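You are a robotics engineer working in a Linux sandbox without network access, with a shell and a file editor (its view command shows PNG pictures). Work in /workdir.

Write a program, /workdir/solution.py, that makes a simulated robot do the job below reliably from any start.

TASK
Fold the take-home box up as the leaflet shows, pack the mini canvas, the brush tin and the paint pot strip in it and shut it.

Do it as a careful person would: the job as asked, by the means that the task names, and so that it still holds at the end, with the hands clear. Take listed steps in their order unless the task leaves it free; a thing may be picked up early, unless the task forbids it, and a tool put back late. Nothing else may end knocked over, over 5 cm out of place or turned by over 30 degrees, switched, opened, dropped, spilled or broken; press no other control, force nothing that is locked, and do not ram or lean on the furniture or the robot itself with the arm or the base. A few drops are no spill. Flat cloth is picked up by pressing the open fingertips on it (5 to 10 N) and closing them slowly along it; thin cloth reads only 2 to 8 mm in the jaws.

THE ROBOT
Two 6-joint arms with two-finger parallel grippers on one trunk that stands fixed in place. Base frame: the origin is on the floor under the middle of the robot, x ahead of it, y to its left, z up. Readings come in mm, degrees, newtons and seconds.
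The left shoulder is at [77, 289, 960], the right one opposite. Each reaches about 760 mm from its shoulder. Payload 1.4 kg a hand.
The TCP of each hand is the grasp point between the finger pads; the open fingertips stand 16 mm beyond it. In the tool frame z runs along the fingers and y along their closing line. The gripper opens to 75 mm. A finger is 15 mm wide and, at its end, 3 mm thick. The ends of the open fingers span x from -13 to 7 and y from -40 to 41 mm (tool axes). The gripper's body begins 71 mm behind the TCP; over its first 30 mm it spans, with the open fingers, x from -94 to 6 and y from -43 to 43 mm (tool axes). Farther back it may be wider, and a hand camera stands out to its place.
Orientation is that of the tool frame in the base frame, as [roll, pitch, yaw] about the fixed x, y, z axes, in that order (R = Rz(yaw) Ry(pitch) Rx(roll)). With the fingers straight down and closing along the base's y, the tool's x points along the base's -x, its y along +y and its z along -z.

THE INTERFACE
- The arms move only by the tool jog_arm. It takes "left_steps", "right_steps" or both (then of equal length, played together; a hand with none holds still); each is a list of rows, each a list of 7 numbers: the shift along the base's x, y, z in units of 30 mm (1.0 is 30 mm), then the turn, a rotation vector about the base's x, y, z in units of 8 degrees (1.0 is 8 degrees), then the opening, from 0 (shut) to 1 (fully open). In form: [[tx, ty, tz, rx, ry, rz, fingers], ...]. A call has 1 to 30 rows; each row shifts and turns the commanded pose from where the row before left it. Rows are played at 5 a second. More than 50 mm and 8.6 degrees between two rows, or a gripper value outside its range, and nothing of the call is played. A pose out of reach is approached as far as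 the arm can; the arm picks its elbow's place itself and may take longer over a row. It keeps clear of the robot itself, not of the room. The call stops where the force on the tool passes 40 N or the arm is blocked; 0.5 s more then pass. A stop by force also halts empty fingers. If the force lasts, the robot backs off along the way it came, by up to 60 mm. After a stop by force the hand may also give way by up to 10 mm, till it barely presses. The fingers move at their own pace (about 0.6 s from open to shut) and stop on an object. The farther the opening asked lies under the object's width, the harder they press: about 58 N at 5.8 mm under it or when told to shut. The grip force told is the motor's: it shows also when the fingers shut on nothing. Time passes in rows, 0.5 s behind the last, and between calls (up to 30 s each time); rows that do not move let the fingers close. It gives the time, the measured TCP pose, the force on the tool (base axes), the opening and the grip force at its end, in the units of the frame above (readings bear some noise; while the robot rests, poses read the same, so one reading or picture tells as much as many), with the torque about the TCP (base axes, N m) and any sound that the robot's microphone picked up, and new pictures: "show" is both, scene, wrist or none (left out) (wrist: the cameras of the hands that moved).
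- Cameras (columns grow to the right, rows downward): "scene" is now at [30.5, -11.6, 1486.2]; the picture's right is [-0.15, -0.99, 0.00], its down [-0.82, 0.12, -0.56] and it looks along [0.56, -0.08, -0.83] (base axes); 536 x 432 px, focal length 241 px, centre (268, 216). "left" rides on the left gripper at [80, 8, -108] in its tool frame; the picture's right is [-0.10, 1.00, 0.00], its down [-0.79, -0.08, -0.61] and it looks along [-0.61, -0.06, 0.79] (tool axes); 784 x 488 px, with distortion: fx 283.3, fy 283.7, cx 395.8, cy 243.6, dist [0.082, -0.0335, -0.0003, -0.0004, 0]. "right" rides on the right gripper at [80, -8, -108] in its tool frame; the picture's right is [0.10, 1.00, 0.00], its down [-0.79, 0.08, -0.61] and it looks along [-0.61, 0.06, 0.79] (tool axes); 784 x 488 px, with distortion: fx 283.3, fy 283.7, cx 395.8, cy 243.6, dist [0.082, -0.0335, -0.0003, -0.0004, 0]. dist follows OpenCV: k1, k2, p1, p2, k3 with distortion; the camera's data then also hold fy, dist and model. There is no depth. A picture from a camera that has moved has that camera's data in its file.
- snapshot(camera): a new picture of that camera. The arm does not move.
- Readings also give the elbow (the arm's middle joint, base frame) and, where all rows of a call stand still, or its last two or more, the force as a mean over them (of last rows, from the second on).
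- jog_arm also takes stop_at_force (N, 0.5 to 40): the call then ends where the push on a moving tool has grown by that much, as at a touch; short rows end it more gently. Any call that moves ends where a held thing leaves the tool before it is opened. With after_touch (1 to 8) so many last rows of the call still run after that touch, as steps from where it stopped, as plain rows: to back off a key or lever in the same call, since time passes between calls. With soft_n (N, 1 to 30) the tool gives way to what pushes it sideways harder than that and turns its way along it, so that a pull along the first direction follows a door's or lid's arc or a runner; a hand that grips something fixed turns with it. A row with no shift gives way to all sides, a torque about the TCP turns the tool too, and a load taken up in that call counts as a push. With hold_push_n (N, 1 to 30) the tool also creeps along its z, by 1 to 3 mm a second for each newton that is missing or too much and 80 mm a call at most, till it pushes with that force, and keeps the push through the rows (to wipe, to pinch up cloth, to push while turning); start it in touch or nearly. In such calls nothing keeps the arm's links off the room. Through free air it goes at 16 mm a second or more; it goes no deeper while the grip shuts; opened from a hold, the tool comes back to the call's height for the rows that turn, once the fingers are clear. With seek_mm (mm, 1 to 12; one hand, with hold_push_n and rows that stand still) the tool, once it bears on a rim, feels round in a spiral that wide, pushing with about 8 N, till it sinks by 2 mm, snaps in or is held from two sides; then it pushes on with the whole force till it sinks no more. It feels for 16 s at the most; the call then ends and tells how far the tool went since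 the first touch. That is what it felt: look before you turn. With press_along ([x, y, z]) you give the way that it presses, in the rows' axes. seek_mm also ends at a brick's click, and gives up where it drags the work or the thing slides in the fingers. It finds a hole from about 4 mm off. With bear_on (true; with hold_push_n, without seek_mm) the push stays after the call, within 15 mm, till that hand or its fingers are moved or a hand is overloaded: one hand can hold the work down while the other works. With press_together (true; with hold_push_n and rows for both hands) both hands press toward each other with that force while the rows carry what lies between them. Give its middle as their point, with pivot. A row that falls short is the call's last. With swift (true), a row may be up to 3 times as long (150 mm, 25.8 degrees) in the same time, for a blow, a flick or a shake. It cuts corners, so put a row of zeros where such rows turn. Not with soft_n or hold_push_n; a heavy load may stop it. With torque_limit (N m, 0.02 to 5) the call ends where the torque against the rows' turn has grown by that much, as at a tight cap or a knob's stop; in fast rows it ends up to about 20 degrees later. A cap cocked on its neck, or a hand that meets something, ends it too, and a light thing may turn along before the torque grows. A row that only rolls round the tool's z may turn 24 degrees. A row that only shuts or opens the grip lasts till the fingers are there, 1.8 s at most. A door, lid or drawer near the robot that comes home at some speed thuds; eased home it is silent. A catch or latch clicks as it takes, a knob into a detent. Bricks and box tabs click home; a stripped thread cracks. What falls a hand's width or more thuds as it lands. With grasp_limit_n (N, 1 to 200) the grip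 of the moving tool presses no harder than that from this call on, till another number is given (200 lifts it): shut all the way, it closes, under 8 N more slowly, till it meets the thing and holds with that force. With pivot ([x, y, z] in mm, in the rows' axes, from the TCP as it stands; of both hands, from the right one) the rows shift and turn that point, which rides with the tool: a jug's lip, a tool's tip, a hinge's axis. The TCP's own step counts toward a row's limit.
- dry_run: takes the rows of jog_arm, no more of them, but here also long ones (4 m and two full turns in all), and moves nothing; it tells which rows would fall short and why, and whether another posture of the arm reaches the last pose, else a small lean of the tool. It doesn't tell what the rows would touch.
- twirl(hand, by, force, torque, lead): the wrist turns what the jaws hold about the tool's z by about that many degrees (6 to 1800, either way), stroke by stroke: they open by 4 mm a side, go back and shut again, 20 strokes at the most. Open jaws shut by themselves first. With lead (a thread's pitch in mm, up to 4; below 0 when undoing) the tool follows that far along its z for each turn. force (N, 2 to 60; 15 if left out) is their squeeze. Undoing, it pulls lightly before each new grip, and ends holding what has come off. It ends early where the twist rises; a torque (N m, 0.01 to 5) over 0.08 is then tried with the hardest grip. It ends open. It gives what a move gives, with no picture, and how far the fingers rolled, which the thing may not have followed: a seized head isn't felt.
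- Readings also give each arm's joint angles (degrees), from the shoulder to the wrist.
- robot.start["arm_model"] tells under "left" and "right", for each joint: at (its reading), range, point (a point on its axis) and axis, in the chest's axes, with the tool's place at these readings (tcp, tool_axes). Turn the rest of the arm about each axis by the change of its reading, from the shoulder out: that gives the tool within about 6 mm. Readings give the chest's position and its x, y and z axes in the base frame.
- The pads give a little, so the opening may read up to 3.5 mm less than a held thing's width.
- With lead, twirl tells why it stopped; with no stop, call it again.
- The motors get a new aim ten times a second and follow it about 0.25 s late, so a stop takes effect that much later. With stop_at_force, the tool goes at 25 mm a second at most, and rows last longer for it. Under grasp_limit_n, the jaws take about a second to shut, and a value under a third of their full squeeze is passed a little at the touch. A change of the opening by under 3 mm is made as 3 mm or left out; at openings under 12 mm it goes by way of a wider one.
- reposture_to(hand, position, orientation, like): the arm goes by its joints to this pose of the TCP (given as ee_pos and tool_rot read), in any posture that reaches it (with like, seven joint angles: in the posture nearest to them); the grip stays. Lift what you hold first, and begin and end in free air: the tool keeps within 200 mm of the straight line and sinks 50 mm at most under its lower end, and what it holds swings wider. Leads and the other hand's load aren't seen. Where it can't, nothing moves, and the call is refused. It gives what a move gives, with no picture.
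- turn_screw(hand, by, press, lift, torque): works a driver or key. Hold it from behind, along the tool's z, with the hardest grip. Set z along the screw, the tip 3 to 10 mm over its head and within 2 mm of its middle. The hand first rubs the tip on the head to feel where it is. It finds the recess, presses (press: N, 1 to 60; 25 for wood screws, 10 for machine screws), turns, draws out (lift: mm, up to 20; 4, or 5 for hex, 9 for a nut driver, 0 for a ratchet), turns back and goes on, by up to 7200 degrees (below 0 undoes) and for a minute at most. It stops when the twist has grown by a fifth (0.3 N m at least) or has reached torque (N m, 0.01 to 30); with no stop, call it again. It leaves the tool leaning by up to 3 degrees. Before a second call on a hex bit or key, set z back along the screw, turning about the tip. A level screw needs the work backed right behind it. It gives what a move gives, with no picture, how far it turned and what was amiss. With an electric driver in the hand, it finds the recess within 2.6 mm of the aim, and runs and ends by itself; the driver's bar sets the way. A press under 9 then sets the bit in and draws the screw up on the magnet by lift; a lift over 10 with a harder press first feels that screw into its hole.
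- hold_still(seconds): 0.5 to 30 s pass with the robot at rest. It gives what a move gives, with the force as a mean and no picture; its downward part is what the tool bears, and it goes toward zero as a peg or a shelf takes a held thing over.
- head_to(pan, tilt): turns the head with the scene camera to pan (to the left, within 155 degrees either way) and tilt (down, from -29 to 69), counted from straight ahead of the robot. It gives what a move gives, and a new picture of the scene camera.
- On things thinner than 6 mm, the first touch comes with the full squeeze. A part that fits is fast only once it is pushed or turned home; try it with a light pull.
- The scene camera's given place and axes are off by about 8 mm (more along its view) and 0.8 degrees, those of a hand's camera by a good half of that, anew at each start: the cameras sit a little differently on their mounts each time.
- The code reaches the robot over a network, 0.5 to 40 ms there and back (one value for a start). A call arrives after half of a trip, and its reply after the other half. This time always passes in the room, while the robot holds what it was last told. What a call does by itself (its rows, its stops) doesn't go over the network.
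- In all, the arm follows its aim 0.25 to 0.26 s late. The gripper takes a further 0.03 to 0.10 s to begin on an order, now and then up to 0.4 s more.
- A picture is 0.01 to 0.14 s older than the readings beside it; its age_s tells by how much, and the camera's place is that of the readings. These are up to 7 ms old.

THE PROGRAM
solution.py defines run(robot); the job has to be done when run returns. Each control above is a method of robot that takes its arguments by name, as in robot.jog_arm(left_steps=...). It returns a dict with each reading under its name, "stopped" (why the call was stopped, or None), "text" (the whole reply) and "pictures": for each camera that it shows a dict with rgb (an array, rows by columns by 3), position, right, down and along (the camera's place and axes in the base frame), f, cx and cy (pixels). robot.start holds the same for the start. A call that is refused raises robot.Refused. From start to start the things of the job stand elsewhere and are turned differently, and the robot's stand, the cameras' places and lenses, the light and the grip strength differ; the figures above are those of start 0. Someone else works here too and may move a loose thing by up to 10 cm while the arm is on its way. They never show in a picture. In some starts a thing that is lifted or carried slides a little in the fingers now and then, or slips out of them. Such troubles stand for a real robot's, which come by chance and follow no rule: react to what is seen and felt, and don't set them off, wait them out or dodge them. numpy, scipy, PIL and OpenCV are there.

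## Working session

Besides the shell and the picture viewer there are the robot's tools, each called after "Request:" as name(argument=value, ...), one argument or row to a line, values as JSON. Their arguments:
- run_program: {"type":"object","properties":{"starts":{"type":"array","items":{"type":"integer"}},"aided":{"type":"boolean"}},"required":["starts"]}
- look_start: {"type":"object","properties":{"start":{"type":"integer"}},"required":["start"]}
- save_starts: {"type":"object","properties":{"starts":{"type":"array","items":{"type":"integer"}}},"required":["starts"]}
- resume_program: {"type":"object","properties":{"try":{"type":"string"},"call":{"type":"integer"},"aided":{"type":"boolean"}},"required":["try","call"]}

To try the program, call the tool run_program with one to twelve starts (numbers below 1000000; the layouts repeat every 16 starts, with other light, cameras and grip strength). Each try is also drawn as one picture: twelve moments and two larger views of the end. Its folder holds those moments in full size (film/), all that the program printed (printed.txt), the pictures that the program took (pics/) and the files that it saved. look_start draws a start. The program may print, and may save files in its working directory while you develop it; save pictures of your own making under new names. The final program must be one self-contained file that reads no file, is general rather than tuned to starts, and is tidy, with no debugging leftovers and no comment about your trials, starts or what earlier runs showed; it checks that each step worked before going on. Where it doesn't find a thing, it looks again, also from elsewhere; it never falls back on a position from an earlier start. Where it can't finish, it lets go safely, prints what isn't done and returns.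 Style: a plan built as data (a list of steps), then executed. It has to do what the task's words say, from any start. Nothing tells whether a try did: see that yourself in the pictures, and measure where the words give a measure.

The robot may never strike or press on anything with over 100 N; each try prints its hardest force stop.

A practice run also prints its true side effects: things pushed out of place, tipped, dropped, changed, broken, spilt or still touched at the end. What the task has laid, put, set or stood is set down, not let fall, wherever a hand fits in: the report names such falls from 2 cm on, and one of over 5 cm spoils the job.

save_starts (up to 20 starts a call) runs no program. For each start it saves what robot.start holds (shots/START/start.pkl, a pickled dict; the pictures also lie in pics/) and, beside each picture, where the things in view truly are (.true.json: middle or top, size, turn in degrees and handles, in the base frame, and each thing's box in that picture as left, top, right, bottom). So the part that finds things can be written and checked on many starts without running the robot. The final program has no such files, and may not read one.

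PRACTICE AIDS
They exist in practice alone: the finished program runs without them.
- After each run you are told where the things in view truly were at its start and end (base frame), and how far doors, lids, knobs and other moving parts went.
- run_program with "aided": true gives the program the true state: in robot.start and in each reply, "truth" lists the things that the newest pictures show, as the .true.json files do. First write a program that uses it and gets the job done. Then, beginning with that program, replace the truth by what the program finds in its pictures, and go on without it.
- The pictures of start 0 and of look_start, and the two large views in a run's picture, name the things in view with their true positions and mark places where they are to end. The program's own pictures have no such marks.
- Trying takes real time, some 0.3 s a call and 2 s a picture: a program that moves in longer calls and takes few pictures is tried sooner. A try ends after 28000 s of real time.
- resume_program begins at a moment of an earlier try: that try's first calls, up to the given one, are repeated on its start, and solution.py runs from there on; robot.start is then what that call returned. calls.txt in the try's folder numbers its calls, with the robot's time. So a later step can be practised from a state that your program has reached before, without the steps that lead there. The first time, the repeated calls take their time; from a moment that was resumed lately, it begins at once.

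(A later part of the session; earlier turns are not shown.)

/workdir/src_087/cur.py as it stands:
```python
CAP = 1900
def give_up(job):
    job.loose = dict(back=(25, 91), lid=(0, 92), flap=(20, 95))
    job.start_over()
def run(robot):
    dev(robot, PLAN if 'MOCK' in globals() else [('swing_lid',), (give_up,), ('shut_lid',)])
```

```bash
cd /workdir/src; cat job3.py plan0.py plan.py things.py devjob.py spy.py head.py cur.py; cat /tmp/body.py
```

```text
class Job(Folder):
    """Packs the tub and shuts its lid."""

    def present(self):
        self.free_hands()
        self.park('left')
        x, least = self.station(385, 370)
        self.place(x, PACK_Y, least)
        self.park('right')
        self.find_items(self.view('scene'), ITEMS)

    def packed(self, name):
        """Whether a thing lies in the tub, clear of where the wings and the flap will come."""
        x, y, yaw = self.items[name]
        corners = ((np.c_[footprint(name), np.zeros(4)] @ rot(Z, yaw).T + [x, y, TABLE] - self.box.t) @ self.box.R)[:, :2]
        return np.abs(corners[:, 0]).max() < 75 and -70 < corners[:, 1].min() and corners[:, 1].max() < 88

    def pack(self, name):
        """Lays a thing in its slot; if neither hand can do it in one go, the left one brings it nearer first."""
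        self.free_hands()
        x, y, _ = self.box.t + self.box.R @ [SLOTS[name], 14, 0]
        slot = [(x, y, self.box.place[2] + turn) for turn in (90, 270)]
        for _ in range(4):
            if any(self.carry(h, name, slot) for h in ('right', 'left')):
                return
            stage = np.array([max(self.near + 70, 330), self.box.place[1] + 175])
            self.shift(name, stage, stage[1] - 55, self.rig.arm['right'].kin.point[0][:2])
        raise Trouble(f'no hand gets the {name} into the box')

    def raise_lid(self):
        """Grips the flap and lifts the lid by it, which creases the back wall."""
        h, start = 'right', self.box.angle['back']

        def at(slant, back, opening=0, pull=0.0, short=0.0):
            Q, t = self.box.frames(back=back)['flap']
            tip = Q @ [0, 342 + short, CARD / 2] + t
            return self.pose(tip, rot(X, -0.08 * back) @ Q @ tool([-sin(slant), -cos(slant), 0], X), opening, [(tip, pull * Q[:, 1])])

        self.secure(1)
        aim, slant = self.easiest(h, lambda c: [at(c[1], a) for a in np.linspace(start, c[0], 5)], list(product((88, 80, 72), (25, 35, 15, 45))))
        self.approach(h, at(slant, start, short=32), 30, clear=66, gap=0)
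        self.rig.move({h: [at(slant, start, 30)]}, speed=8, settle=1)
        self.rig.move({h: [at(slant, start, g) for g in CLOSING if g < 30]}, grasp_limit_n=200)
        self.tell('grip', h)
        if self.holds(h, CARD) and self.rig.move({h: [at(slant, a, 0, min(2, a / 10)) for a in np.linspace(start, aim, 14)]}, speed=12, settle=1):
            self.tell('up', h, peek=True)
            self.rig.wait(3)
            self.rig.move({h: [at(slant, a) for a in np.linspace(aim, 38, 8)]}, speed=15)
            self.box.angle['back'] = 36
        self.let_go(h, 30, back=30)
        self.park(h)
        self.let_go('left')
        self.look('left', back=(0, 60), lid=(-8, 15), flap=(0, 90))

    def lid_pose(self, back, lid, push=0.0, brace=0.0, away=0.0, low=0.0):
        """One finger against the lid's outer face, or low by its hinge; the other comes to lie behind the back wall as the lid shuts."""
        total = back + lid
        Q, t = frames({'back': back, 'lid': lid})['lid']
        if total < 90 and not low:
            front = Q @ [0, 316, -2.5 - away] + t - 45 * Z
        else:
            front = Q @ [0, 158 + (1 - low) * np.interp(total, [90, 115, 140, 158, 180], [112, 106, 56, 52, 58]), -2.5 - away] + t
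        tilt = np.interp(total, [90, 140, 158, 180], [22, 38, 32.6, 12])
        rear = front + 75 * np.array([0, cos(tilt), -sin(tilt)])
        R = rot(X, -tilt) @ rot(Y, np.interp(total, [60, 130], [25, 0])) @ tool(-Z, X)
        return self.pose((front + rear) / 2, R, 75, [(front, push * Q[:, 2]), (rear, -brace * Y)])

    def behind_lid(self, low=0.0):
        """The pose from which the right hand sets out to push the lid, clear behind all of it."""
        p, R = self.lid_pose(self.box.angle['back'], self.box.angle['lid'], low=low)[:2]
        rearmost = max(self.box.point('flap', [0, y, 0])[1] for y in (316, 361))
        front_finger = (p + R @ TIP - self.box.t) @ self.box.R @ Y - 37.5 * cos(22)
        return p + self.box.R @ Y * (max(rearmost - front_finger, 0) + 18 + 10 * low), R

    def fork(self, y, z, gap, inward=0.0, press=0.0):
        """The left fingers, leaning low and one over the other, with the upper tip at y and z."""
        upper, down = np.array([10, y, z]), -gap * np.array([0, cos(58), sin(58)])
        return self.pose(upper + down / 2, tool(lean(58, (0, 1)), X), gap, [(upper + down / 2, inward * Y), (upper, -press * Z)])

    def blade(self, askew, y, z, inward=0.0, press=0.0):
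        """The shut left fingers, leaning so that the back of the inner one stands upright."""
        tip = np.array([10, y, z])
        return self.pose(tip, rot(Y, askew) @ tool(lean(24, (0, 1)), X), 0, [(tip + 10 * Z, inward * Y - press * Z)])

    def swing_lid(self):
        """The left fingers hold the tub by its front wall while the right hand pushes the back wall upright and the lid over."""
        self.approach('left', self.fork(-105, 64, 20), 20, clear=80, gap=0)
        self.rig.move({'left': [self.fork(-84, 64, 20)]}, speed=6, settle=1)
        self.rig.move({'left': [self.fork(-84, 55, 20), self.fork(-84, 55, 20, 0, 11), self.fork(-83, 55, 20, 3.5, 11)]}, speed=5)
        self.tell('fork', 'left', peek=True)
        back, lid = self.box.angle['back'], self.box.angle['lid']
        low = float(lid > 20)
        self.approach('right', self.behind_lid(low), 75, clear=self.box_height() + 10, gap=0)
        rising = [self.lid_pose(b, l, 3 * s, low=low) for s, b, l in np.linspace((0, back, lid), (1, 90, max(lid, 15)), 7)]
        tipping = [self.lid_pose(90, l, 3, low=low * (1 - s)) for s, l in np.linspace((0, max(lid, 15)), (1, max(lid, 40)), 5)[1:]]
        self.rig.move({'right': [pose for pose in rising + tipping for _ in range(2)]}, speed=10)
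        self.tell('over', 'right', peek=True)
        for lid in (a for a in (50, 59, 67) if a > min(lid, 60)):
            lag = self.rig.follow('right', [self.lid_pose(90, lid, 3)], 5, within=3, tries=3)
            self.tell(f'L{lid} x={self.rig.arm["right"].extra @ self.box.R}', 'right', peek=True)
            if np.linalg.norm(lag) > 16:
                raise Trouble('the lid does not come over')
        self.box.angle.update(back=89, lid=65, bearN=90, bearF=90)

    def ease_lid(self):
        """Lets the lid spring open against the retreating right hand, with the left fingers in front of the tub as a stop."""
        if 'left' in self.busy and self.rig.arm['left'].opening < 10:
            self.rig.move({'left': [self.fork(-122, 66, 20), self.fork(-88, 61, 20), self.fork(-83, 55, 20, 3.5, 9)]}, speed=10)
        if 'right' in self.busy:
            self.box.angle.update(back=48, lid=33)
            way = [self.lid_pose(*angles) for angles in np.linspace((90, 55), (52, 36), 6)]
            self.rig.move({'right': way + [self.behind_lid()]}, speed=12)
            self.park('right')

    def tuck_flap(self):
        """The left fingers sweep the flap's edge in over the front wall and stand inside that, so that it slides down them as the lid comes."""
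        h, arm = 'left', self.rig.arm['left']
        at = partial(self.blade, self.easiest(h, lambda k: [self.blade(k, -130, 66), self.blade(k, -70, 46)], (0, 8, 16, 24)))
        self.rig.move({h: [self.fork(-84, 55, 20), self.fork(-88, 61, 20), self.fork(-122, 66, 20)]}, speed=10)
        for lid in (62, 57, 64, 59, None):
            self.rig.move({h: [at(-130, 66), at(-118, 63)]}, speed=12, settle=1)
            self.tell('ready', h, peek=True)
            self.rig.follow(h, [at(-98, 63, 1), at(-86, 63, 2.5), at(-73, 63, 4)], 7, speed=6, within=4, tries=3)
            self.tell(f'swept x={arm.extra @ self.box.R}', h, peek=True)
            self.rig.follow(h, [at(-74, 54, 4, 1), at(-75, 47, 4, 2.5)], 7, speed=5, within=4, tries=2)
            self.tell(f'down x={arm.extra @ self.box.R}', h, peek=True)
            _, y, z = (arm.tip() - self.box.t) @ self.box.R
            if y > -86 and z < 53 or y > -74 and z < 57:
                break
            self.rig.move({h: [at(-90, 64), at(-125, 66)]}, speed=8)
            if lid is None:
                raise Trouble('the flap does not go in')
            self.rig.follow('right', [self.lid_pose(90, lid, 3)], 5, within=3, tries=3)
        for lid, push in ((73, 6), (78, 8), (82, 9.5)):
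            self.rig.move({h: [at(-75, 47, 2.5)] * 4, 'right': [self.lid_pose(90, lid, push, -0.2 * push)] * 4}, speed=6)
            self.tell(f'L{lid}', 'right', peek=True)
        self.tell('left', h)
        self.rig.move({h: [at(-77, 47)] * 3 + [at(-84, 66), at(-110, 85)], 'right': [self.lid_pose(90, 83, 6, -1)]}, speed=6)
        self.tell('out', h, peek=True)
        self.box.angle.update(lid=85, flap=90, bearN=90, bearF=90)

    def press_lid(self):
        """The open left fingers press the lid home, and give its creases time to settle."""
        h = 'left'

        def at(askew, y, z, press=0):
            return self.pose([0, y, z], rot(Y, askew) @ tool(lean(43, (0, 1)), -Y), 40, [(np.array([0, -80, 56]), -press * Z)])

        at = partial(at, self.easiest(h, lambda k: [at(k, -62, 95), at(k, -62, 56)], (0, 8, 16)))
        self.approach(h, at(-62, 95), 40, clear=95, gap=0, check=False)
        self.rig.move({h: [at(-62, 56, 2)] + [at(-62, 56, 8)] * 4}, speed=6)
        self.tell('pressed', h, peek=True)
        height = self.rig.arm[h].tip()[2] - TABLE
        if 'right' in self.busy:
            self.rig.move({'right': [self.lid_pose(90, 88), self.lid_pose(90, 88, away=70)]}, speed=10)
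            self.park('right')
        self.rig.wait(4)
        self.rig.move({h: [at(-62, 58), at(-66, 90), self.fork(-130, 90, 30)]}, speed=12)
        self.busy.discard(h)
        if height < 40:
            raise Trouble('the lid is not under the fingers')
        self.box.angle.update(back=89, lid=90, flap=88)
        self.rig.wait(5)

    def shut_lid(self):
        """Brings the lid down with its wings inside the side walls and its flap behind the front wall, and presses it home."""
        self.free_hands()
        self.loose = dict(back=(25, 91), lid=(0, 92), flap=(20, 95))
        if self.lid_angle() < 160:
            try:
                self.swing_lid()
                self.ck('l')  # DEV
                self.tuck_flap()
            except Trouble:
                self.ease_lid()
                raise
        self.press_lid()
        self.look('left', back=(30, 91), lid=(0, 98))

    def lid_angle(self):
        return self.box.angle['back'] + self.box.angle['lid']

    def bent(self, **least):
        return all(self.box.angle[name] > angle for name, angle in least.items())
Step = namedtuple('Step', 'what action args done tries', defaults=((), None, 3))

def perform(job, step):
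    """Tries a step until its check passes."""
    trouble = 'it did not come out right'
    for _ in range(step.tries):
        if step.done and step.done(job):
            return
        try:
            step.action(job, *step.args)
            if not step.done:
                return
        except Trouble as reason:
            trouble = reason
            job.tell(f'TROUBLE {reason}')
            with suppress(Trouble):
                job.start_over()
    if not (step.done and step.done(job)):
        raise Trouble(trouble)

def bending(what, action, name, rest, least, tries):
    return Step(what, action, (name, rest), lambda job: job.bent(**{name: least}), tries)

PLAN = [
    Step('find the blank and the things to pack', Job.survey),
    Step('find the hands', Job.find_hands),
    Step('make room', Job.make_room, done=lambda job: not job.in_the_way(), tries=8),
    Step('lay the blank straight', Job.lay_straight),
    Step('calibrate the left hand', Job.calibrate, ('left',)),
    Step('calibrate the right hand', Job.calibrate, ('right',)),
    bending('fold the far side up', Job.crease, 'sideF', 75, 68, 7),
    bending('fold the near side up', Job.crease, 'sideN', 75, 68, 7),
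    bending('turn the near back ear in', Job.tuck, 'bearN', 95, 78, 4),
    bending('turn the far back ear in', Job.tuck, 'bearF', 95, 78, 4),
    bending('turn the far front ear in', Job.tuck, 'fearF', 84, 68, 4),
    bending('turn the near front ear in', Job.tuck, 'fearN', 82, 68, 4),
    Step('crease the wall top', Job.bend_top, done=lambda job: job.bent(top=27), tries=4),
    Step('fold the front wall up and roll it over the ears till the tabs click', Job.close_front, done=Job.fast, tries=3),
    bending('fold the flap in', Job.crease, 'flap', 70, 58, 7),
    bending('fold the far wing up', Job.crease, 'wingF', 80, 64, 7),
    bending('fold the far wing in', Job.fold_over, 'wingF', 95, 87, 3),
    bending('fold the near wing up', Job.crease, 'wingN', 80, 64, 7),
    bending('fold the near wing in', Job.fold_over, 'wingN', 95, 87, 3),
    bending('keep the near back ear in', Job.tuck, 'bearN', 96, 88, 2),
    bending('keep the far back ear in', Job.tuck, 'bearF', 96, 88, 2),
    Step('bring the tub within reach of both hands', Job.present),
    *(Step(f'pack the {name}', Job.pack, (name,), lambda job, name=name: job.packed(name), 5) for name in SLOTS),
    Step('fold the back wall up', Job.raise_lid, done=lambda job: job.bent(back=18)),
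    Step('shut the lid', Job.shut_lid, done=lambda job: job.lid_angle() > 174, tries=4),
]
ITEMS = {'mini canvas': (70.0, 50.0, 16.0), 'brush tin': (100.0, 36.0, 16.0), 'paint pot strip': (112.0, 26.0, 18.0)}

def footprint(name):
    return np.array([(-1, -1), (1, -1), (1, 1), (-1, 1)]) * ITEMS[name][:2] / 2

def outline(name, place):
    """The corners of a thing that lies at (x, y, yaw)."""
    return footprint(name) @ rot(Z, place[2])[:2, :2].T + place[:2]

def apart(many, one):
    """How far each of many like rectangles lies from another one."""
    axes = np.array([unit(r[i] - r[i + 1]) * s for r in (many[0], one) for i in (0, 1) for s in (1, -1)]).T
    return ((many @ axes).min(1) - (one @ axes).max(0)).max(1)

def item_likeness(view, name):
    """For each pixel: 1 where it looks like the item's top, -1 where it looks like table or card."""
    red, yellow = view.red, view.yellow
    light = blurred(view.cam.rgb.min(2), 0.5 * view.fine)
    plain = (view.warmth < 0.17) & (np.abs(red) < 0.2) & (yellow > -0.2)
    white = np.clip((light / np.percentile(light[view.cam.mask == 0], 97) - 0.55) / 0.3, 0, 1) * plain
    teal = np.clip(-red / 0.3 - 0.3, 0, 1) * (yellow > -0.3) * blurred(view.cam.rgb[..., 1], 0.5 * view.fine)
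    teal = np.minimum(teal / max(60, np.percentile(teal[teal > 20], 70) if (teal > 20).any() else 0), 1)
    if name == 'brush tin':
        score = 2 * np.maximum(teal, 0.5 * white) - 1
    elif name == 'mini canvas':
        score = 1.5 * white + 0.5 * plain - 1
    else:
        paint = (red > 0.45) | (yellow > 0.75) | (yellow < -0.2)
        score = np.maximum(1.2 * white + 0.8 * plain, 2 * paint) - 1
    return (score * (view.cam.mask == 0)).astype(np.float32)

def find_item(view, name, near=None, span=130, floor=0.0):
    """An item's place (x, y, yaw), or None."""
    likeness, height = item_likeness(view, name), ITEMS[name][2] + floor
    low, high = ((170, -450), (750, 520)) if near is None else (near[:2] - span - 70, near[:2] + span + 70)
    grid = table_grid(3.0, height, low, high)
    score, *place = best_match(view.cam.warp(grid, blurred(likeness, 1.2 / view.pixel)), grid, [footprint(name)], range(0, 180, 6), 9)
    if score < 0.55:
        return None
    grid = table_grid(1.0, height, np.array(place[:2]) - 80, np.array(place[:2]) + 80)
    return np.array(best_match(view.cam.warp(grid, likeness), grid, [footprint(name)], place[2] + np.arange(-6, 6.1, 1), 5)[1:])

def line_steps(values, seen, band):
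    """For each row of a map, the greatest change in its values across a nearly level line through that row."""
    rows, cols = np.indices(seen.shape).astype(np.float32)
    both = np.dstack([values * seen[..., None], seen]).astype(np.float32)
    steps = []
    for slope in np.arange(-0.1, 0.101, 0.01):
        sheared = cv2.remap(both, cols, rows + np.float32(slope) * (cols - seen.shape[1] / 2), cv2.INTER_LINEAR)
        bands = cv2.blur(sheared, (1, band), anchor=(0, 0))
        weight = bands[band:, :, -1:] * bands[:-band, :, -1:]
        level = bands[..., :-1] / (bands[..., -1:] + 1e-6)
        steps.append(np.linalg.norm(((level[band:] - level[:-band]) * weight).sum(1) / (weight.sum(1) + 10), axis=1))
    return np.pad(np.max(steps, 0), (band, 0))

def first_line(steps, least, within=1):
    """The first row at which the steps peak above the least (or a better one soon after), or else the last row."""
    peaks = np.nonzero((steps > least) & (steps >= np.roll(steps, -1)))[0]
    return peaks[0] + steps[peaks[0]:peaks[0] + within].argmax() if len(peaks) else len(steps) - 1

def find_table(view, box, items):
    """The free part of the table: x of its near edge, x of the things that stand at its back, y of its left end."""
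    grid, spots = table_grid(4.0), np.array(list(items.values()))
    x, y = grid[:, 0, 0], grid[0, :, 1]
    layers = (view.warmth, np.log(view.cam.rgb[..., 1] + 8.0), view.card, view.cam.mask)
    warmth, light, card, hidden = (view.cam.warp(grid, a.astype(np.float32)) for a in layers)
    covered = (card > 0.5) | (hidden > 0) | (np.linalg.norm(grid[..., None, :2] - spots[:, :2], axis=-1).min(-1) < 60)
    seen = 1 - grown(covered, 2)
    rows, cols = x < spots[:, 0].min(), (y > box.place[1] - 250) & (y < spots[:, 1].max() + 40)
    near = x[rows][::-1][first_line(line_steps(warmth[rows][::-1, cols, None], seen[rows][::-1, cols], 4), 0.1, 9)]
    rows, cols = (x > near + 20) & (x < near + 300), y > spots[:, 1].max()
    looks = np.dstack([1.5 * warmth, light])[rows][:, cols].transpose(1, 0, 2)
    end = y[cols][first_line(line_steps(looks, seen[rows][:, cols].T, 3), 0.065)]
    standing = cv2.erode(((warmth < 0.15) & ~covered & (grid[..., 0] > near + 240)).astype(np.uint8), np.ones((9, 17), np.uint8))
    standing = standing[:, (y > box.place[1] - 300) & (y < box.place[1] + 350)].sum(1) > 5
    return near, x[standing.argmax()] - 16 if standing.any() else x[-1], end
def _tell(self, tag, h=None, fit=None, item=None, peek=False):
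    spy = self.rig.robot
    if peek and spy.truth: spy.snapshot(camera=h)
    f = lambda v, k=0: ','.join(f'{x:.{k}f}' for x in np.atleast_1d(v))
    out = f'{spy.n} {tag}'
    if fit is not None:
        out += f' [{f(fit.hits)}|{f(100 * fit.share)}%]'
        if tag.endswith('aim'): out += f' {h[0]} {f(fit.moved[-6:], 1)}'
        elif 'take-home box' in spy.truth:
            b = spy.truth['take-home box']
            off = fit.box.place - [*b['centre'][:2], b['yaw'] % 360]
            if spy.__dict__.get('offset') is None or tag.startswith('table'): spy.offset = off
            bad = {k: (fit.box.angle[k], v) for k, v in spy.angles().items() if abs(fit.box.angle[k] - v) > 3.5}
            out += f' off={f(off - spy.offset, 1)} ' + ' '.join(f'{k}:{a:.0f}/{v:.0f}' for k, (a, v) in bad.items())
        else:
            out += f' {f(fit.box.place)} ' + ' '.join(f'{k}={a:.0f}' for k, a in fit.box.angle.items() if abs(a - spy.told.get(k, 0)) > 3)
            spy.told.update({k: a for k, a in fit.box.angle.items() if abs(a - spy.told.get(k, 0)) > 3})
    elif h is not None:
        a, Rb, tb = self.rig.arm[h], self.box.R, self.box.t
        p, R = a.true(); pg, Rg = self.here(h)
        out += f" {h[0]} {f(Rb.T @ (p + R @ TIP - tb))} e={f(Rb.T @ (p - pg))}/{f(Rb.T @ rotvec(R @ Rg.T))} F={f(Rb.T @ a.force)} g={a.gap}/{self.rig.reply[h + '_finger_force']:.0f}"
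    if item is not None:
        out += f' at {f(self.items[item])}'
        if item in spy.truth: out += f" true {f(spy.truth[item]['centre'])},{spy.truth[item]['yaw'] % 180:.0f}"
    print(out, spy.state())
Worker.tell = _tell
Worker.ck = lambda self, name: self.rig.robot.ckpt(name)

LOOKS = []
def _record():
    view, look, register = Worker.view, Worker.look, Worker.register
    def v(self, name, doubt=None):
        w = view(self, name, doubt)
        LOOKS.append(dict(kind='view', n=self.rig.robot.n, name=name, doubt=w.doubt[::3], cam=deepcopy(vars(w.cam)), prior=self.box and deepcopy(vars(self.box)), truth=self.rig.robot.angles(), tbox=self.rig.robot.truth.get('take-home box'), offset=self.rig.robot.__dict__.get('offset')))
        return w
    def l(self, *hands, **k):
        LOOKS.append(dict(kind='look', n=self.rig.robot.n, hands=hands, k=k))
        return look(self, *hands, **k)
    v.__name__, l.__name__ = 'view', 'look'
    Worker.view, Worker.look = v, l
_record()

def dev(robot, steps):
    import contextlib, io, sys, time, re
    began = time.strftime('%X')
    text = io.StringIO()
    with contextlib.redirect_stdout(sys.stdout if 'MOCK' in globals() else text):
        spy, rig, st = begin(robot)
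        job = spy.job = Job(rig)
        if st:
            vars(job).update(st['job'])
            job.box = Box(*st['job']['box']['place'], st['job']['box']['angle'])
        end, fails = 'END', []
        try:
            for step in steps:
                if isinstance(step, str):
                    spy.ckpt(step)
                    continue
                if not isinstance(step, Step):
                    step = Step(str(step[0]), step[0] if callable(step[0]) else getattr(Job, step[0]), step[1:], None, 1)
                if step in PLAN and PLAN.index(step) > 2: spy.ckpt(str(PLAN.index(step)))
                print(f'== {step.what[:40]} t={getattr(spy, "time", 0) if "time" in vars(spy) else 0:.0f}')
                now = vars(spy).get('time', 0)
                if 'SKIP' in globals() and SKIP(step, now, job):
                    print('skipped'); continue
                try:
                    perform(job, step)
                except Trouble as e:
                    if not re.search(globals().get('GO_ON', 'xxx'), step.what): raise
                    print(f'FAILED but going on: {e}'); fails.append(step.what[:22])
                if 'AFTER' in globals(): AFTER(step)
        except Exception as e:
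            traceback.print_exc(file=sys.stdout)
            end = f'FAILED {step.what}: {e!r}'[:150]
        end += f' {fails} t={vars(spy).get("time", 0):.0f}'
        print(end)
        spy.save()
        if 'MOCK' not in globals(): pickle.dump(LOOKS, open('looks.pkl', 'wb'))
    open('log.txt', 'w').write(text.getvalue() + f"real {began} - {time.strftime('%X')}\n")
    print(end)
import pickle, os, base64, zlib, traceback
np.set_printoptions(suppress=True, precision=1, linewidth=200)
NAMES = {'right side': 'sideN', 'left side': 'sideF', 'right front ear': 'fearN', 'left front ear': 'fearF', 'right back ear': 'bearN', 'left back ear': 'bearF', 'front wall': 'front', 'wall top': 'top', 'inner wall': 'inner', 'back wall': 'back', 'lid': 'lid', 'lid flap': 'flap', 'right lid wing': 'wingN', 'left lid wing': 'wingF'}
class Spy:
    """dev only: logs every call."""
    def __init__(self, robot):
        self.robot, self.start, self.Refused = robot, robot.start, robot.Refused
        self.log, self.n, self.truth, self.rig, self.job, self.told = [], 0, {}, None, None, {}
        self.see(robot.start)
    def see(self, r):
        for t in r.get('truth', []) or []:
            self.truth[t['name'].replace('take-home box ', '')] = dict(t, n=self.n)
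    def __getattr__(self, name):
        f = getattr(self.robot, name)
        def call(**kw):
            if vars(self).get('time', 0) > globals().get('CAP', 1e9): raise SystemError('time cap')
            r = f(**kw)
            self.n += 1
            self.see(r)
            self.time = r.get('time_s', self.__dict__.get('time', 0))
            extra = [l[:60] for l in r['text'].split('\n') if not l.startswith(('time_s', 'left_', 'right_', 'chest', 'head', 'left joints', 'right joints', 'truth', 'taken', 'stop'))]
            if r['stopped'] or extra: print('   !', self.n, (r['stopped'] or '')[:70], *extra)
            d = {k: v for k, v in r.items() if k != 'text'}
            d.update(n=self.n, call=name, kw=kw, pictures={c: {k: v for k, v in p.items() if k != 'rgb'} for c, p in (r.get('pictures') or {}).items()})
            if self.rig is not None:
                d['arms'] = {h: dict(goal=a.goal.copy(), side=a.side.copy(), q_cmd=a.q_cmd.copy(), error=a.error.copy(), fix=a.fix.copy(), mount_t=a.mount_t.copy(), q=a.q.copy(), gap=a.gap, load=a.load.copy()) for h, a in self.rig.arm.items()}
            if getattr(self.job, 'box', None) is not None:
                d['box'] = (self.job.box.place.copy(), dict(self.job.box.angle))
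            self.log.append(d)
            return r
        return call
    def ckpt(self, name):
        st = dict(n=self.n, clicks=self.rig.clicks, truth=self.truth, offset=self.__dict__.get('offset'), job={k: (vars(v) if k == 'box' else v) for k, v in vars(self.job).items() if k not in ('rig', 'views')}, arms={h: {k: (vars(v) if k == 'kin' else v) for k, v in vars(a).items() if k != 'backdrop'} for h, a in self.rig.arm.items()})
        pickle.dump(st, open(f'ck_{name}.pkl', 'wb'))
        print('CKPT', name, self.n, end=' ')
    def save(self):
        pickle.dump(self.log, open('log.pkl', 'wb'))
    def angles(self):
        return {v: self.truth[k]['now'] for k, v in NAMES.items() if k in self.truth}
    def state(self, full=False):
        if 'take-home box' not in self.truth: return ''
        b = self.truth['take-home box']
        a = self.angles()
        a['box'] = np.array([*b['centre'], b['yaw'] % 360, b['tilt']], float)
        old = {} if full else self.told
        new = {k: v for k, v in a.items() if np.abs(v - old.get(k, 0)).max() > 1.2}
        old.update(new)
        return ' '.join(f"{k}={','.join(f'{x:.0f}' for x in np.atleast_1d(v))}" for k, v in new.items())

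def begin(robot):
    spy = Spy(robot)
    if 'RESUME' in globals() and 'MOCK' not in globals():
        st = min((pickle.loads(zlib.decompress(base64.b64decode(r))) for r in RESUME), key=lambda st: sum(np.abs(st['arms'][h]['q'] - np.array(robot.start[h + '_joint angles'])[USED]).sum() for h in HANDS))
        rig = Rig.__new__(Rig); rig.robot, rig.reply, rig.arm, rig.clicks = spy, robot.start, {}, st.get('clicks', 0)
        for h, v in st['arms'].items():
            a = Arm.__new__(Arm); vars(a).update(v)
            k = Kin.__new__(Kin); vars(k).update(v['kin']); a.kin = k
            rig.arm[h] = a
        spy.n = st['n']; spy.truth = {**st['truth'], **spy.truth}; spy.offset = st['offset']
    else:
        rig = Rig(spy)
    spy.rig = rig
    return spy, rig, st if 'RESUME' in globals() and 'MOCK' not in globals() else None
from collections import namedtuple
from contextlib import suppress
from copy import deepcopy
from functools import cache, partial
from itertools import product
CAP = 2150
def run(robot):
    dev(robot, PLAN)
CAP = 2150
def run(robot):
    dev(robot, PLAN)
```

```bash
cd /workdir/runs; grep -h "out of reach\|would meet" 090_start*/log.txt | cut -c1-200 | head -40; ls 090_start50; grep -n "out of reach" 090_start52/calls.txt | head -5; head -c 1500 090_start52/calls.txt
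```

```text
   ! 599  left hand out of reach, approached as far as the arm can: ro
   ! 601  left hand out of reach, approached as far as the arm can: ro
   ! 603  left hand out of reach, approached as far as the arm can: ro
   ! 605  left hand out of reach, approached as far as the arm can: ro
   ! 607  left hand out of reach, approached as far as the arm can: ro
   ! 611  left hand out of reach, approached as far as the arm can: ro
CKPT u 716    ! 717  left hand out of reach, approached as far as the arm can: ro
   ! 719  left hand out of reach, approached as far as the arm can: ro
   ! 720  left hand out of reach, approached as far as the arm can: ro
   ! 721  left hand out of reach, approached as far as the arm can: ro
   ! 699  left hand out of reach, approached as far as the arm can: ro
   ! 700  left hand out of reach, approached as far as the arm can: ro
   ! 702  left hand out of reach, approached as far as the arm can: ro
   ! 703  left hand out of reach, approached as far as the arm can: ro
   ! 704  left hand out of reach, approached as far as the arm can: ro
   ! 810  left hand out of reach, approached as far as the arm can: ro
   ! 811  left hand out of reach, approached as far as the arm can: ro
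   ! 813  left hand out of reach, approached as far as the arm can: ro
   ! 815  left hand out of reach, approached as far as the arm can: ro
   ! 817  left hand out of reach, approached as far as the arm can: ro
   ! 819  left hand out of reach, approached as far as the arm can: ro
   ! 523  left hand out of reach, approached as far as the arm can: ro
   ! 525  left hand out of reach, approached as far as the arm can: ro
   ! 527  left hand out of reach, approached as far as the arm can: ro
   ! 529  left hand out of reach, approached as far as the arm can: ro
   ! 531  left hand out of reach, approached as far as the arm can: ro
   ! 534  right hand out of reach, approached as far as the arm can: r
   ! 837  right hand out of reach, approached as far as the arm can: r
   ! 846  right hand out of reach, approached as far as the arm can: r
   ! 508  left hand out of reach, approached as far as the arm can: ro
   ! 434  left hand out of reach, approached as far as the arm can: ro
   ! 435  left hand out of reach, approached as far as the arm can: ro
   ! 436  left hand out of reach, approached as far as the arm can: ro
   ! 437  left hand out of reach, approached as far as the arm can: ro
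   ! 439  left hand out of reach, approached as far as the arm can: ro
   ! 440  left hand out of reach, approached as far as the arm can: ro
   ! 441  left hand out of reach, approached as far as the arm can: ro
   ! 443  left hand out of reach, approached as far as the arm can: ro
   ! 444  left hand out of reach, approached as far as the arm can: ro
   ! 445  left hand out of reach, approached as far as the arm can: ro
calls.txt
ck_10.pkl
ck_11.pkl
ck_12.pkl
ck_13.pkl
ck_3.pkl
ck_4.pkl
ck_5.pkl
ck_6.pkl
ck_7.pkl
ck_8.pkl
ck_9.pkl
ck_u.pkl
film
film.png
log.pkl
log.txt
looks.pkl
pics
printed.txt
solution.py
1 2.8 s jog_arm
2 2.8 s snapshot
3 6.6 s jog_arm
4 6.6 s snapshot
5 6.7 s snapshot
6 7.0 s snapshot
7 7.0 s snapshot
8 9.4 s jog_arm
9 11.6 s jog_arm
10 11.6 s snapshot
11 13.7 s jog_arm
12 15.0 s jog_arm
13 16.9 s jog_arm
14 18.3 s jog_arm
15 21.8 s jog_arm
16 22.9 s jog_arm
17 25.1 s jog_arm
18 26.4 s jog_arm
19 28.1 s jog_arm
20 29.4 s jog_arm
21 30.8 s jog_arm
22 32.7 s jog_arm
23 33.9 s jog_arm
24 34.8 s jog_arm
25 36.1 s jog_arm
26 36.1 s snapshot
27 37.2 s jog_arm
28 39.8 s jog_arm
29 42.3 s jog_arm
30 42.3 s snapshot
31 44.4 s jog_arm
32 45.7 s jog_arm
33 47.5 s jog_arm
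34 49.2 s jog_arm
35 50.1 s jog_arm
36 51.3 s jog_arm
37 52.2 s jog_arm
38 54.0 s jog_arm
39 54.0 s snapshot
40 54.1 s snapshot
41 54.4 s snapshot
42 56.8 s jog_arm
43 61.2 s jog_arm
44 61.2 s snapshot
45 63.0 s jog_arm
46 66.2 s jog_arm
47 66.2 s snapshot
48 67.4 s jog_arm
49 72.1 s jog_arm
50 72.1 s snapshot
51 73.2 s jog_arm
52 76.2 s jog_arm
53 76.2 s snapshot
54 76.3 s snapshot
55 77.4 s jog_arm
56 81.1 s jog_arm
57 83.3 s jog_arm
58 83.3 s snapshot
59 84.3 s jog_arm
60 87.5 s jog_arm
61 87.5 s snapshot
62 88.7 s jog_arm
63 93.6 s jog_arm
64 93.6 s snapshot
65 94.8 s jog_arm
66 98.7 s jog_arm
67 98.7 s snapshot
68 99.0 s snapshot
69 103.0 s jog_arm
70 103.0 s snapshot
71 105.1 s jog_arm
72 106.5 s jog_arm
73 108.2 s jog_arm
74 109.8 s jog_arm
75 112.5 s jog_arm
76 112.5 s snapshot
77 114.9 s jog_arm
78 114.9 s snapshot
79 117.4 s hold_still
80 122.0 s jog_arm
81 123.8 s jog_arm
82 128.1 s jog_arm
```

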